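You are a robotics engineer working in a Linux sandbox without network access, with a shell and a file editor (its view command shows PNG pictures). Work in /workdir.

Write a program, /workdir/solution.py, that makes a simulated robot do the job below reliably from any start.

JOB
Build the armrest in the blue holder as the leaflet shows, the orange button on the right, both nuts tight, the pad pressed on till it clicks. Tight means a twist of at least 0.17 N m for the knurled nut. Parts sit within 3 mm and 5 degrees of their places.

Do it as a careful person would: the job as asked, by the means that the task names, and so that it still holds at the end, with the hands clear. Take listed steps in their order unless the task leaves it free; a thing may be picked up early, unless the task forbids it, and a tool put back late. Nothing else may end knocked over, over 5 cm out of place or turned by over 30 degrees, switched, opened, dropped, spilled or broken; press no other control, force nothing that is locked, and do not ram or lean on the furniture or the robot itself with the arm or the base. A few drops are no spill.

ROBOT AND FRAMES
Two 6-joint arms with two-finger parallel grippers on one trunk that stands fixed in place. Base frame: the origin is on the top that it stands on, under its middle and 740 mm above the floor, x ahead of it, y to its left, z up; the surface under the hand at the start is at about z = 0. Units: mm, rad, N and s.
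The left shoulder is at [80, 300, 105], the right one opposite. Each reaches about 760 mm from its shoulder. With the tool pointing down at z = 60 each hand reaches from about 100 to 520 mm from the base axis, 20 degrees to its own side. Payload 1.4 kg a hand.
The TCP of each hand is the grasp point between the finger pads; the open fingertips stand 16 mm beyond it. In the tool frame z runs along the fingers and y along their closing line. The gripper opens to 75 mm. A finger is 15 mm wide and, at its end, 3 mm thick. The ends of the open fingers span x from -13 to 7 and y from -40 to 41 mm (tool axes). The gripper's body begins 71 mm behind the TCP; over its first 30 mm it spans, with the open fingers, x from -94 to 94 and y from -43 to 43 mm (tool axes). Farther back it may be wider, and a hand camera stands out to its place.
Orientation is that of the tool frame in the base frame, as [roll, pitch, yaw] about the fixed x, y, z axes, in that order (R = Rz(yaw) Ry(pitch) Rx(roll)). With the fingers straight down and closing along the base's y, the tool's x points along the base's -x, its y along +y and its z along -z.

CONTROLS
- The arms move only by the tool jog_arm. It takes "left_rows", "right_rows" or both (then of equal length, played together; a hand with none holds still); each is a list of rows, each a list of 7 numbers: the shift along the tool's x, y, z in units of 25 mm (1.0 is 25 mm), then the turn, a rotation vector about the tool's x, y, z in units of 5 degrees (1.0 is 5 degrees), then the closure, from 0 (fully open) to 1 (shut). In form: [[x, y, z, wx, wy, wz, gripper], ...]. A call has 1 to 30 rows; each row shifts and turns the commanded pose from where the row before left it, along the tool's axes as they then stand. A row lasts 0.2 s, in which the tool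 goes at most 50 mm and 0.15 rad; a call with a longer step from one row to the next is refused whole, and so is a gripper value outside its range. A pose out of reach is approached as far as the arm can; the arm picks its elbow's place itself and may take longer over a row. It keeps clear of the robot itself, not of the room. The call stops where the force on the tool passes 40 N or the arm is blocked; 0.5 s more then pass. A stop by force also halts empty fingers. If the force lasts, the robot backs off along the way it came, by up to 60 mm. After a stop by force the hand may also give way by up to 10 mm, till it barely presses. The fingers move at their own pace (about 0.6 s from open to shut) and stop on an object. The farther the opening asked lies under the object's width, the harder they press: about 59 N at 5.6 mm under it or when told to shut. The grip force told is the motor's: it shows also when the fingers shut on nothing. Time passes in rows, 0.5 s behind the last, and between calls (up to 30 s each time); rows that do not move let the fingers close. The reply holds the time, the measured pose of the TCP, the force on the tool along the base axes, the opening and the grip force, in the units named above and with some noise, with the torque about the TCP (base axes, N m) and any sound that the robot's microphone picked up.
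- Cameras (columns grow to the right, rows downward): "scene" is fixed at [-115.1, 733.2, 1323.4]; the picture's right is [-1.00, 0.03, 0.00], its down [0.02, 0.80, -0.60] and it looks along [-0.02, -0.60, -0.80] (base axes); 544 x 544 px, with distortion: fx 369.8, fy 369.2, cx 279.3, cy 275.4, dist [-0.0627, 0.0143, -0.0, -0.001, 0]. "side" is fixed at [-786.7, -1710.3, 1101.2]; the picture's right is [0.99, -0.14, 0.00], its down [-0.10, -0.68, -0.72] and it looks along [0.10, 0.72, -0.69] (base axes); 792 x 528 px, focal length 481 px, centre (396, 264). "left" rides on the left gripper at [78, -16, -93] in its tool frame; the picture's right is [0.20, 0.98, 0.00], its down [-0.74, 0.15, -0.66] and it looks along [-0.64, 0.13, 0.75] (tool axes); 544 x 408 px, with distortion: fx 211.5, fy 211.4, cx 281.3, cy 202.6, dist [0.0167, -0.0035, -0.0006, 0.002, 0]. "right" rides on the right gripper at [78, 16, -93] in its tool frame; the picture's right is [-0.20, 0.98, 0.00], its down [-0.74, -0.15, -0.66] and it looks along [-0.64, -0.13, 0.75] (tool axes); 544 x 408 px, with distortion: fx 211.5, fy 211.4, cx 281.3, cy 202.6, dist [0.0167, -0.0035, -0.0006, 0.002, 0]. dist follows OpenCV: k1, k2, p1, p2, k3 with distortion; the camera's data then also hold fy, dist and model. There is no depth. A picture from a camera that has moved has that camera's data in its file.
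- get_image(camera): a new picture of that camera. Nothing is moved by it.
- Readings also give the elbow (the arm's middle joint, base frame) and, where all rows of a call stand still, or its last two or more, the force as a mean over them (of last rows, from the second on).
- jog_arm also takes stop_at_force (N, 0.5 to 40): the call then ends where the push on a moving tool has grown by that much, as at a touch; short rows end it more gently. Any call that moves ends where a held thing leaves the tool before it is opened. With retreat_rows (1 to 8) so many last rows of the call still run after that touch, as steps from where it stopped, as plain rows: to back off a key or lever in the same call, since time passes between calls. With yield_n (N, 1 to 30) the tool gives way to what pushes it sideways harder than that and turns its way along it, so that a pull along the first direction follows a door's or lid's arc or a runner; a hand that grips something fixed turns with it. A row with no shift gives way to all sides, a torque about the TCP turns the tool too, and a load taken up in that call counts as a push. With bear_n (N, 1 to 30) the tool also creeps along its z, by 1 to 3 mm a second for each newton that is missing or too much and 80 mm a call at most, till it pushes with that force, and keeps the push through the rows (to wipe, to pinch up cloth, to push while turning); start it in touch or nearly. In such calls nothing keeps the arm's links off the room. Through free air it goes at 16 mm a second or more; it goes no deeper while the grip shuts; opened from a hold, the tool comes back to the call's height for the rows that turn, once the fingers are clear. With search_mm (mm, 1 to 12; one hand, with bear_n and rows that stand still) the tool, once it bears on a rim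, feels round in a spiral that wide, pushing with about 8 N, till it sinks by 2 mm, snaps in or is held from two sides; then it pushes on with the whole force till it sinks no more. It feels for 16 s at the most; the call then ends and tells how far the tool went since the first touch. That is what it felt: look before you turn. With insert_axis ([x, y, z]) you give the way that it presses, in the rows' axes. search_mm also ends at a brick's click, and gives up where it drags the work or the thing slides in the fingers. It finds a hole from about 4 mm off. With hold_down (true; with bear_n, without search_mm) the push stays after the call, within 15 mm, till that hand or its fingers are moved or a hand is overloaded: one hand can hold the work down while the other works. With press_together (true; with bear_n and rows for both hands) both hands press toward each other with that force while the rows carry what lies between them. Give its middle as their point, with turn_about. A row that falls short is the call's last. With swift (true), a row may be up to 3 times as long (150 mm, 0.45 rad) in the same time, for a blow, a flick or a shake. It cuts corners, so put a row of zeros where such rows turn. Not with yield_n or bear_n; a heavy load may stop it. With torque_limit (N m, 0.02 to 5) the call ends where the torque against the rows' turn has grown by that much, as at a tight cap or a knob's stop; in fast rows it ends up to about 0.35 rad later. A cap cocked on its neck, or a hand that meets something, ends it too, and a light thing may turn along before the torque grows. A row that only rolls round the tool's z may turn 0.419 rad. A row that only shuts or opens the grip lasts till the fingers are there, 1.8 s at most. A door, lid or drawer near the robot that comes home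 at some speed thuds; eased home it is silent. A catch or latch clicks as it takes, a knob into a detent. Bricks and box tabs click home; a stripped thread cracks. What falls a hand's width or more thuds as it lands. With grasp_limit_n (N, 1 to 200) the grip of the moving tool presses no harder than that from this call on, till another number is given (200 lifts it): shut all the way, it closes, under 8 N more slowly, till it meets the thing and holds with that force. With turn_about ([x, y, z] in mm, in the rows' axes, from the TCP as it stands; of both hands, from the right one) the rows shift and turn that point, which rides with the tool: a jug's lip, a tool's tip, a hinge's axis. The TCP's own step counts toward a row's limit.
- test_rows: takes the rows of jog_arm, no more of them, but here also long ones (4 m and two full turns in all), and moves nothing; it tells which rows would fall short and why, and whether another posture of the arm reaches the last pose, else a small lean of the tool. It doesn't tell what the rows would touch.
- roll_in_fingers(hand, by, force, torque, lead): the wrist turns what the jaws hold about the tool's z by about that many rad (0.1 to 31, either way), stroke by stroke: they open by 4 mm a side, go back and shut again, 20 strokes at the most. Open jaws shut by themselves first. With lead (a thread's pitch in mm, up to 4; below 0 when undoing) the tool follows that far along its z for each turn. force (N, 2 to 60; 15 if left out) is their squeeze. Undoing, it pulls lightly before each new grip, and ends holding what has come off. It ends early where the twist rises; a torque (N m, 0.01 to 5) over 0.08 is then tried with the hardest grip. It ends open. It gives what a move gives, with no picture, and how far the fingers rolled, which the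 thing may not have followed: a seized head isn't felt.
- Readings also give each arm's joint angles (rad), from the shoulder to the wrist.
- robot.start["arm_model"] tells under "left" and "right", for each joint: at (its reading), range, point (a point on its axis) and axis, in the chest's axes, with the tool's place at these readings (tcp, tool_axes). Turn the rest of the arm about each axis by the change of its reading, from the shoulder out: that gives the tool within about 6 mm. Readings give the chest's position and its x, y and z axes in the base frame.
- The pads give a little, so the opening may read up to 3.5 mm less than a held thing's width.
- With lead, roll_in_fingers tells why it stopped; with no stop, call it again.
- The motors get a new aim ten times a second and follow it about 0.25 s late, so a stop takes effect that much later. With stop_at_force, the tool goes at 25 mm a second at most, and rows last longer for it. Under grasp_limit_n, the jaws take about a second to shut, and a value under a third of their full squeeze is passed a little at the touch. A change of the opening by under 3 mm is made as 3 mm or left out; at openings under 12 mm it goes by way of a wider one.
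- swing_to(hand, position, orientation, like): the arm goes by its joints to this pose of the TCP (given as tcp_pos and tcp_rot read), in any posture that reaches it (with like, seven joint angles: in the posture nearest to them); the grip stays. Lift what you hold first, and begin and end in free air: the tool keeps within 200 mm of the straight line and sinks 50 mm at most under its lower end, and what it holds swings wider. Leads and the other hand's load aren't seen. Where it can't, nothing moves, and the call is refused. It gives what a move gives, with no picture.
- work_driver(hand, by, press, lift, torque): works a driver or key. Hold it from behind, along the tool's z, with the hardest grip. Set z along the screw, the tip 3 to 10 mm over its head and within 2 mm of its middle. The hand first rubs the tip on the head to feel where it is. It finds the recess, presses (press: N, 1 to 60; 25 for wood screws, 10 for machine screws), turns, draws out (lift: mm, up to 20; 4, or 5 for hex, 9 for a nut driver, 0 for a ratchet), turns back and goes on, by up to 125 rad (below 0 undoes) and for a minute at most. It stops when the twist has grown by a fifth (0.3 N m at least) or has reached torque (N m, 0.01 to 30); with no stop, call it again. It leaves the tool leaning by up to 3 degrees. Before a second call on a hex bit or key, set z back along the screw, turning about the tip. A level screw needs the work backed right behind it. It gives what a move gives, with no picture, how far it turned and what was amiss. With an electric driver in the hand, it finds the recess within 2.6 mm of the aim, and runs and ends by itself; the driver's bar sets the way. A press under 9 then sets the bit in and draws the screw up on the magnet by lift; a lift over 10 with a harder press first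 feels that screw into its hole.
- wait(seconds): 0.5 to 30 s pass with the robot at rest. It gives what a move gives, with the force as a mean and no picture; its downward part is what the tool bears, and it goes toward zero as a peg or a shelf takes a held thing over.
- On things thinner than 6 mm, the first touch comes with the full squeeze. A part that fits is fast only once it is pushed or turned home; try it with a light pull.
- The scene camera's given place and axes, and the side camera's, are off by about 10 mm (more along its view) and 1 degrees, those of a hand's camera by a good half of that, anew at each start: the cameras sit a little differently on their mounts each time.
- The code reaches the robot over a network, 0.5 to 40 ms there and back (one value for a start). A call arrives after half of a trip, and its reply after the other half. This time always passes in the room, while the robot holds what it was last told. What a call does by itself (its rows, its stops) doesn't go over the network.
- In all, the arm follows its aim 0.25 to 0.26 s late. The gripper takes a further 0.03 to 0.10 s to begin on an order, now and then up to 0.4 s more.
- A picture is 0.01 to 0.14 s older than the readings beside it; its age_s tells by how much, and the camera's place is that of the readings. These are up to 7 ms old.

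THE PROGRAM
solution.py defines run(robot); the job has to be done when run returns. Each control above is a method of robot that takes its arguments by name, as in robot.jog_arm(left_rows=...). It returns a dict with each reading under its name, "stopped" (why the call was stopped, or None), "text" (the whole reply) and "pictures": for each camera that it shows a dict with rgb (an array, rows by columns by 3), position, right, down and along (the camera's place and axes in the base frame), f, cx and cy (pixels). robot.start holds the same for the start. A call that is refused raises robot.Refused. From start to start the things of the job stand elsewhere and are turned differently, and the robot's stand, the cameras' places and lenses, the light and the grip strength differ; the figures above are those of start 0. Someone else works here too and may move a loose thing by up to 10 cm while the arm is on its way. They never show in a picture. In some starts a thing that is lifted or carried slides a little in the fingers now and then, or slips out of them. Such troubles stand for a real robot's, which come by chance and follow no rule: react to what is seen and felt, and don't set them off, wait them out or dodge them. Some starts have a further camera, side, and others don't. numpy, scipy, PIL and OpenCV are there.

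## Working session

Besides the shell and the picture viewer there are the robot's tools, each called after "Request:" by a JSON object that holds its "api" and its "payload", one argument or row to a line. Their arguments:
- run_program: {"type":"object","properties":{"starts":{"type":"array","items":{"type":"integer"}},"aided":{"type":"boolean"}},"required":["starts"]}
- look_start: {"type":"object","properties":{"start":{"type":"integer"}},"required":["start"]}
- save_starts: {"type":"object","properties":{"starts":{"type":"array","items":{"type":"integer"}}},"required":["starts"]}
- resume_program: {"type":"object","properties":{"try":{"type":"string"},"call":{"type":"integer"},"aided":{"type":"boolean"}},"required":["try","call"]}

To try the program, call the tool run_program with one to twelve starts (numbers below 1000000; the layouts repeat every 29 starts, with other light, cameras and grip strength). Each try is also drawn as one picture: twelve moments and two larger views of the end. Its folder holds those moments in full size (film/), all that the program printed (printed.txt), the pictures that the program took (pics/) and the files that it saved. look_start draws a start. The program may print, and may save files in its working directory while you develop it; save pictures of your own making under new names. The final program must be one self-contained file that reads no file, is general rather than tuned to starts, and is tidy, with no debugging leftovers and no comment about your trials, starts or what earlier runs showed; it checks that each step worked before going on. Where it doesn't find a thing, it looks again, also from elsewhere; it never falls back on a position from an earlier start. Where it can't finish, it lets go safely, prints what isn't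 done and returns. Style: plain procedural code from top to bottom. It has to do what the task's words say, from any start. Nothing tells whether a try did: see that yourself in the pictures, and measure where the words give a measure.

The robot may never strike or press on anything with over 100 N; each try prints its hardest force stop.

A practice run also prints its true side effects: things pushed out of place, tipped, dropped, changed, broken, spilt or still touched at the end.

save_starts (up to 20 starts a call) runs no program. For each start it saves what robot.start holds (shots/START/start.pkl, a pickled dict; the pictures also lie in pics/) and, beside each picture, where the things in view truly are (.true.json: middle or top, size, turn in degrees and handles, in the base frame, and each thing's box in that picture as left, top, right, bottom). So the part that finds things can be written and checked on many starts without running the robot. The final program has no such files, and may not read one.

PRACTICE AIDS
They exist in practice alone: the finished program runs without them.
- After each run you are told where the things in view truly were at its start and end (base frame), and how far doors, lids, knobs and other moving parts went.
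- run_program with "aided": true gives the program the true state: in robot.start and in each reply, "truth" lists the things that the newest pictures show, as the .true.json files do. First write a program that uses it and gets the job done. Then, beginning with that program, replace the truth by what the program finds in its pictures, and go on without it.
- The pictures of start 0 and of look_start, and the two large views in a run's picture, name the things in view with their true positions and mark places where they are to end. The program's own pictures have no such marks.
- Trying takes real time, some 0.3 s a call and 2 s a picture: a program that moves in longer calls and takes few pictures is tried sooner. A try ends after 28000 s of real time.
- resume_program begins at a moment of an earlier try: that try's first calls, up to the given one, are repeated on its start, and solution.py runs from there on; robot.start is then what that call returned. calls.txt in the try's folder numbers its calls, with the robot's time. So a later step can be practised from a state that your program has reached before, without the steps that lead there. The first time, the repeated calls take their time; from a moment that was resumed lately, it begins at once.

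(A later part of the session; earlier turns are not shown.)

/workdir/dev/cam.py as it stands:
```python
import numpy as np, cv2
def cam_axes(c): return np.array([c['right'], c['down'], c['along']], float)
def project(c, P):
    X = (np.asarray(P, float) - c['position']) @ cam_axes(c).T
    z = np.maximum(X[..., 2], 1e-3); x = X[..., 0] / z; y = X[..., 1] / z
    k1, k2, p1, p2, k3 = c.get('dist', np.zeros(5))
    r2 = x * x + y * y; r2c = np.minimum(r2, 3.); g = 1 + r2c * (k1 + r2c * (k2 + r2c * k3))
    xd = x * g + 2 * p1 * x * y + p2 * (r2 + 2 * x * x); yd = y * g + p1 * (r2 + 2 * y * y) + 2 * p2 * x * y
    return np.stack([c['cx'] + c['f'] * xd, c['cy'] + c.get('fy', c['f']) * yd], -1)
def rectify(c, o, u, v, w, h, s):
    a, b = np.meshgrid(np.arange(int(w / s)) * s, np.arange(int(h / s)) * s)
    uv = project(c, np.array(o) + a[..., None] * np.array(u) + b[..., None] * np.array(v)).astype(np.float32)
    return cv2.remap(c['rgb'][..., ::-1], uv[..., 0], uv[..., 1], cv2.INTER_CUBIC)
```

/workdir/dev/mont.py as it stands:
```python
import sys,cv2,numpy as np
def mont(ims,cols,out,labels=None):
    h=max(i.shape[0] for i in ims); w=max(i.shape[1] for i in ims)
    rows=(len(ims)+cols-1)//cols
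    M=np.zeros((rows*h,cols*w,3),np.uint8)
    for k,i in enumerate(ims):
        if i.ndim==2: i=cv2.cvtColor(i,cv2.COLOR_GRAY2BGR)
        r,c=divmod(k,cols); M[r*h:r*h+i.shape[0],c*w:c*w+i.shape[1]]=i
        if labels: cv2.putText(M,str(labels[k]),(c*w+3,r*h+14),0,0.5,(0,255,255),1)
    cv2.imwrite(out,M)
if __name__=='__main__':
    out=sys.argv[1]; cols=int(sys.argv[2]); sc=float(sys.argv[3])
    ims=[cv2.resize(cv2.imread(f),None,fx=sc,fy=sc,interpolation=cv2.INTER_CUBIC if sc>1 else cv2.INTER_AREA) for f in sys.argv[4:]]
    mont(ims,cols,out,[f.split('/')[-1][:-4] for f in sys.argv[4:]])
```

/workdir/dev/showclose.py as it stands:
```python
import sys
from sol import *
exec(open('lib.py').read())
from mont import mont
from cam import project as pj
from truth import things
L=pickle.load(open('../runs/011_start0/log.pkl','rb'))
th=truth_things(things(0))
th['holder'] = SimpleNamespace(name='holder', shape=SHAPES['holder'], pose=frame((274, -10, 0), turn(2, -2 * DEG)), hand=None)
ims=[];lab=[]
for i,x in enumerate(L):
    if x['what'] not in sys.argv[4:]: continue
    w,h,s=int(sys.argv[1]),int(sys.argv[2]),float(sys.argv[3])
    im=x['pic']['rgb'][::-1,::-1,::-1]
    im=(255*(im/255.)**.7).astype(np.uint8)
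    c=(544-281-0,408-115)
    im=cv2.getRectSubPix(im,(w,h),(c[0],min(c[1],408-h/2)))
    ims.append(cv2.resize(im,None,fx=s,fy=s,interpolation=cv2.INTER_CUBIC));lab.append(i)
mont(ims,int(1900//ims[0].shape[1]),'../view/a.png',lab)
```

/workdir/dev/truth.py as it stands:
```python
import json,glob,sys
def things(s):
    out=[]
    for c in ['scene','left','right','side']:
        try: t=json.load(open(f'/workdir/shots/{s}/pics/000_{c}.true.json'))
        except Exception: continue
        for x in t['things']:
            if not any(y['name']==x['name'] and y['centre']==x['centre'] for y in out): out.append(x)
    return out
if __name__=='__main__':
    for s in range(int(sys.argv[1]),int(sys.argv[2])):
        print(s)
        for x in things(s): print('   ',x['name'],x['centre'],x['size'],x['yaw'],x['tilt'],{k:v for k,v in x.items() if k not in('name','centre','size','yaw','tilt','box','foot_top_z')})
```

View /workdir/view/a.png

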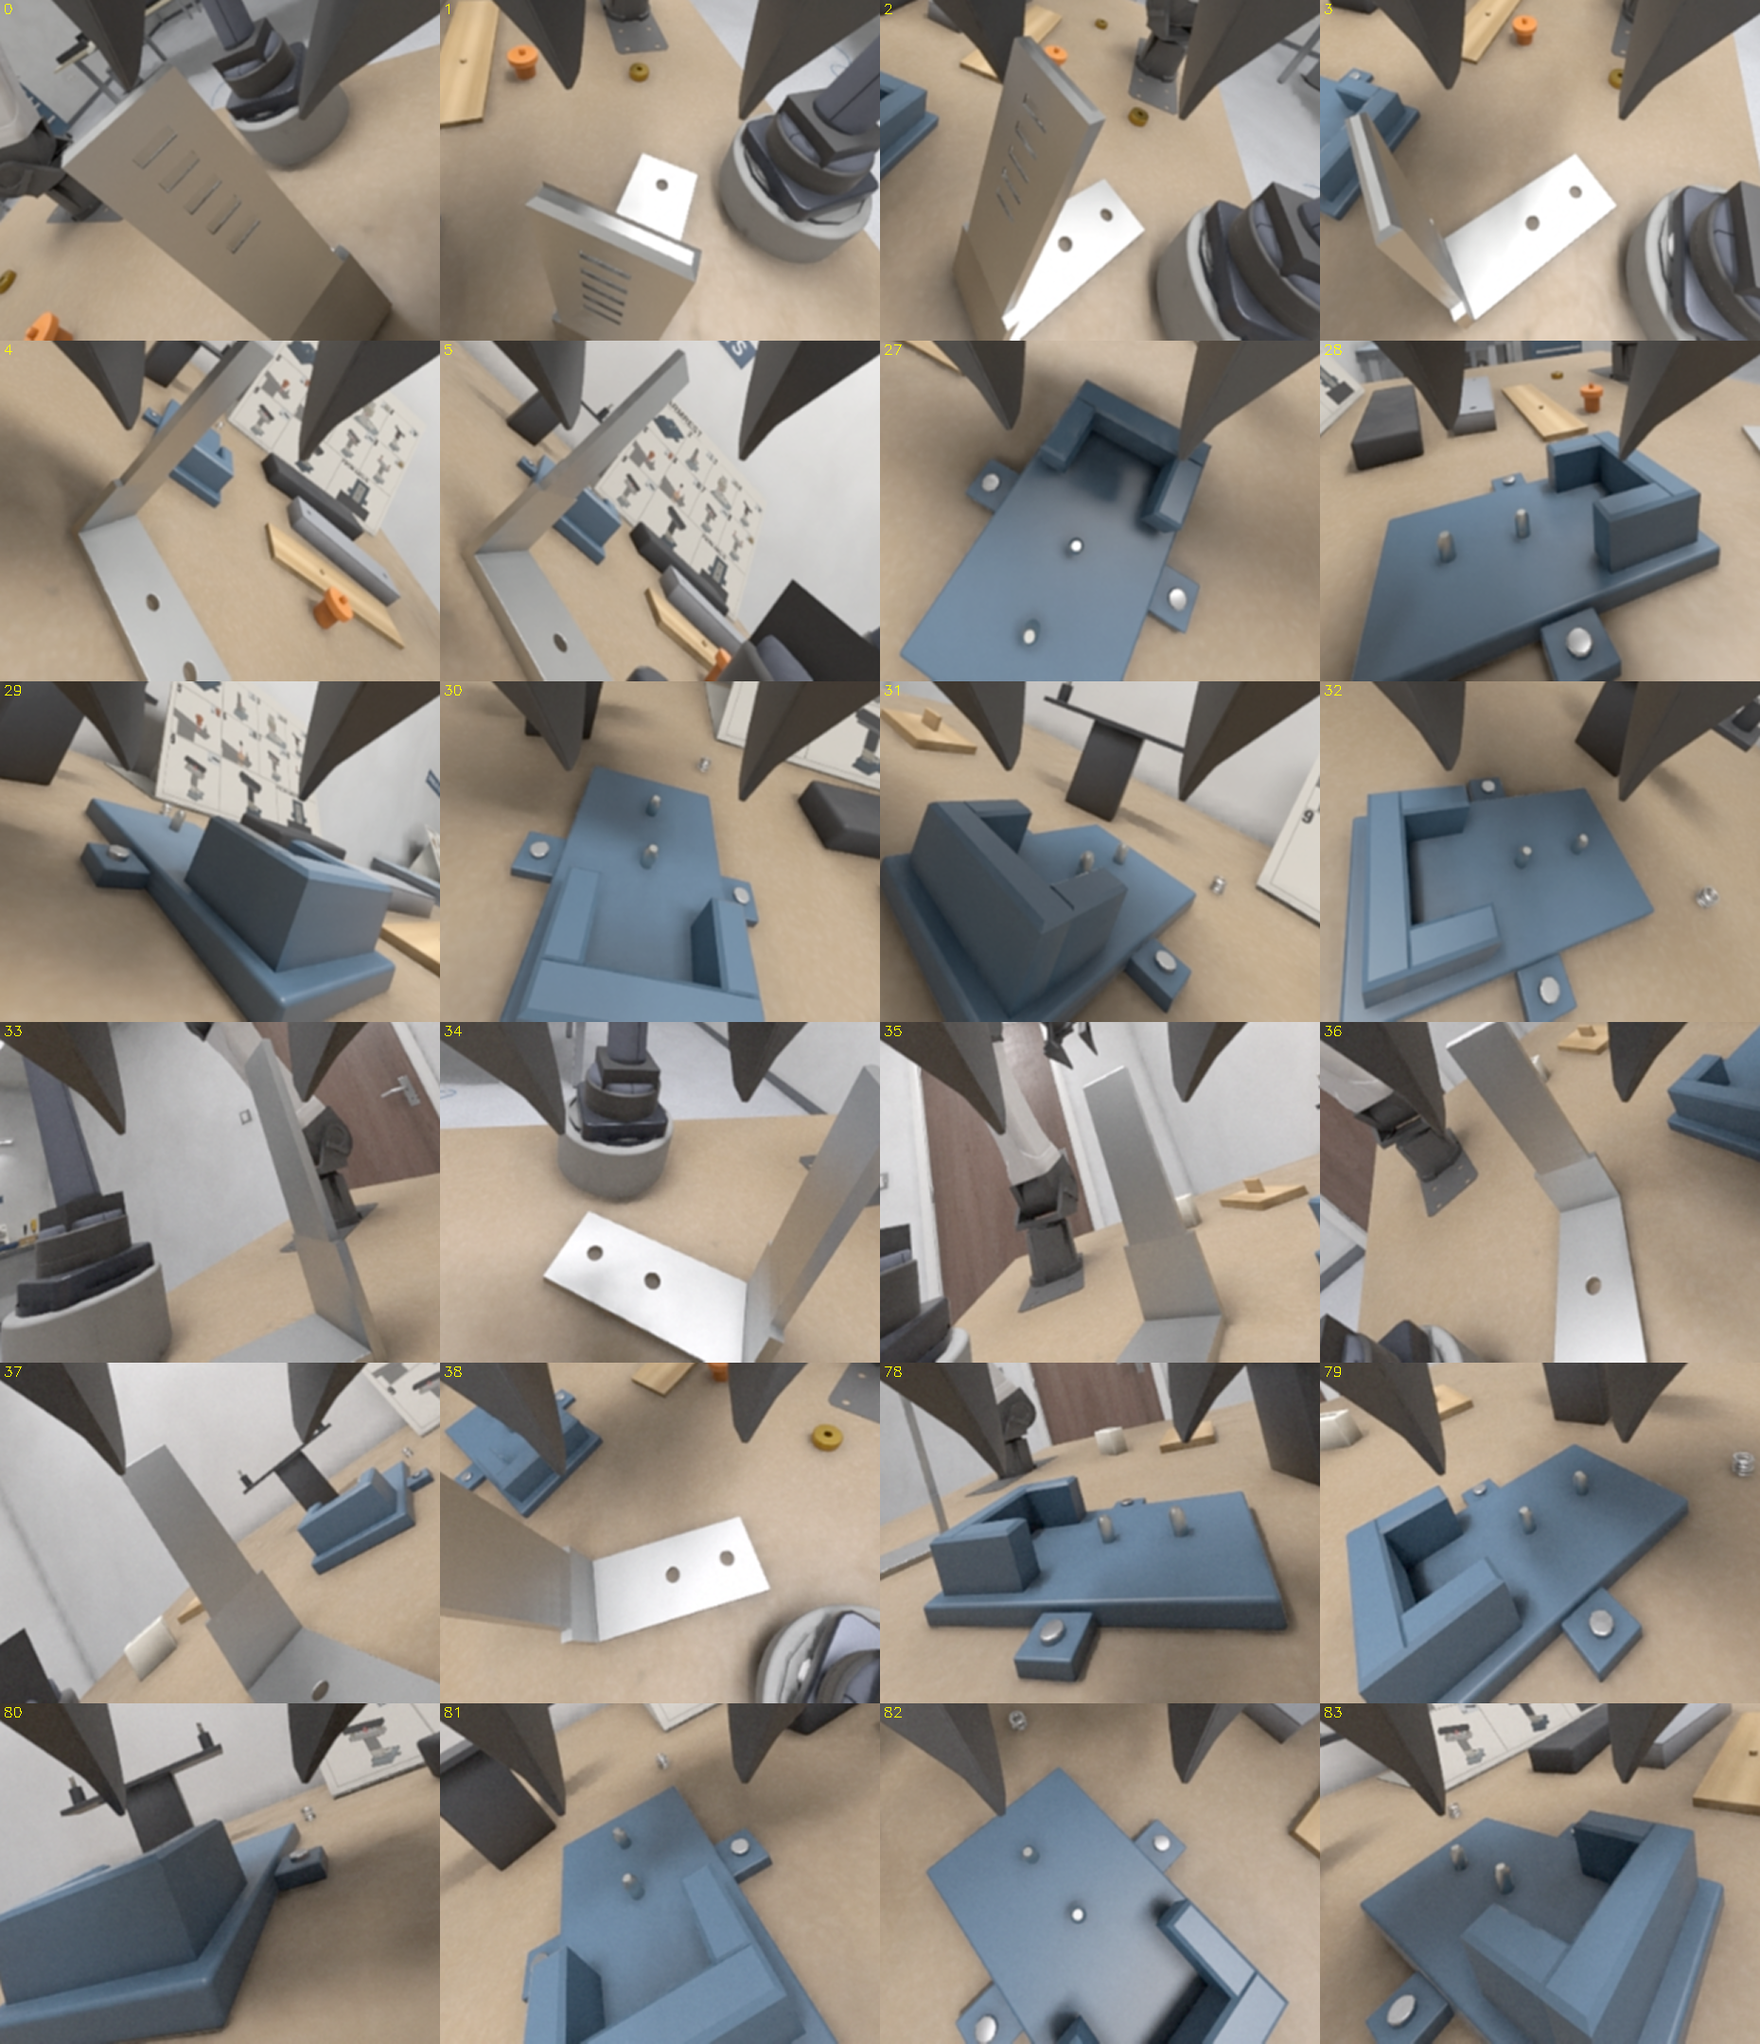

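```bash
cd /workdir/dev; python showclose.py 104 104 3 sleeve button spring nut; cp ../view/a.png ../view/b.png;  python showclose.py 380 220 1.2 cover pad stand board
```

```text
(no output)
```

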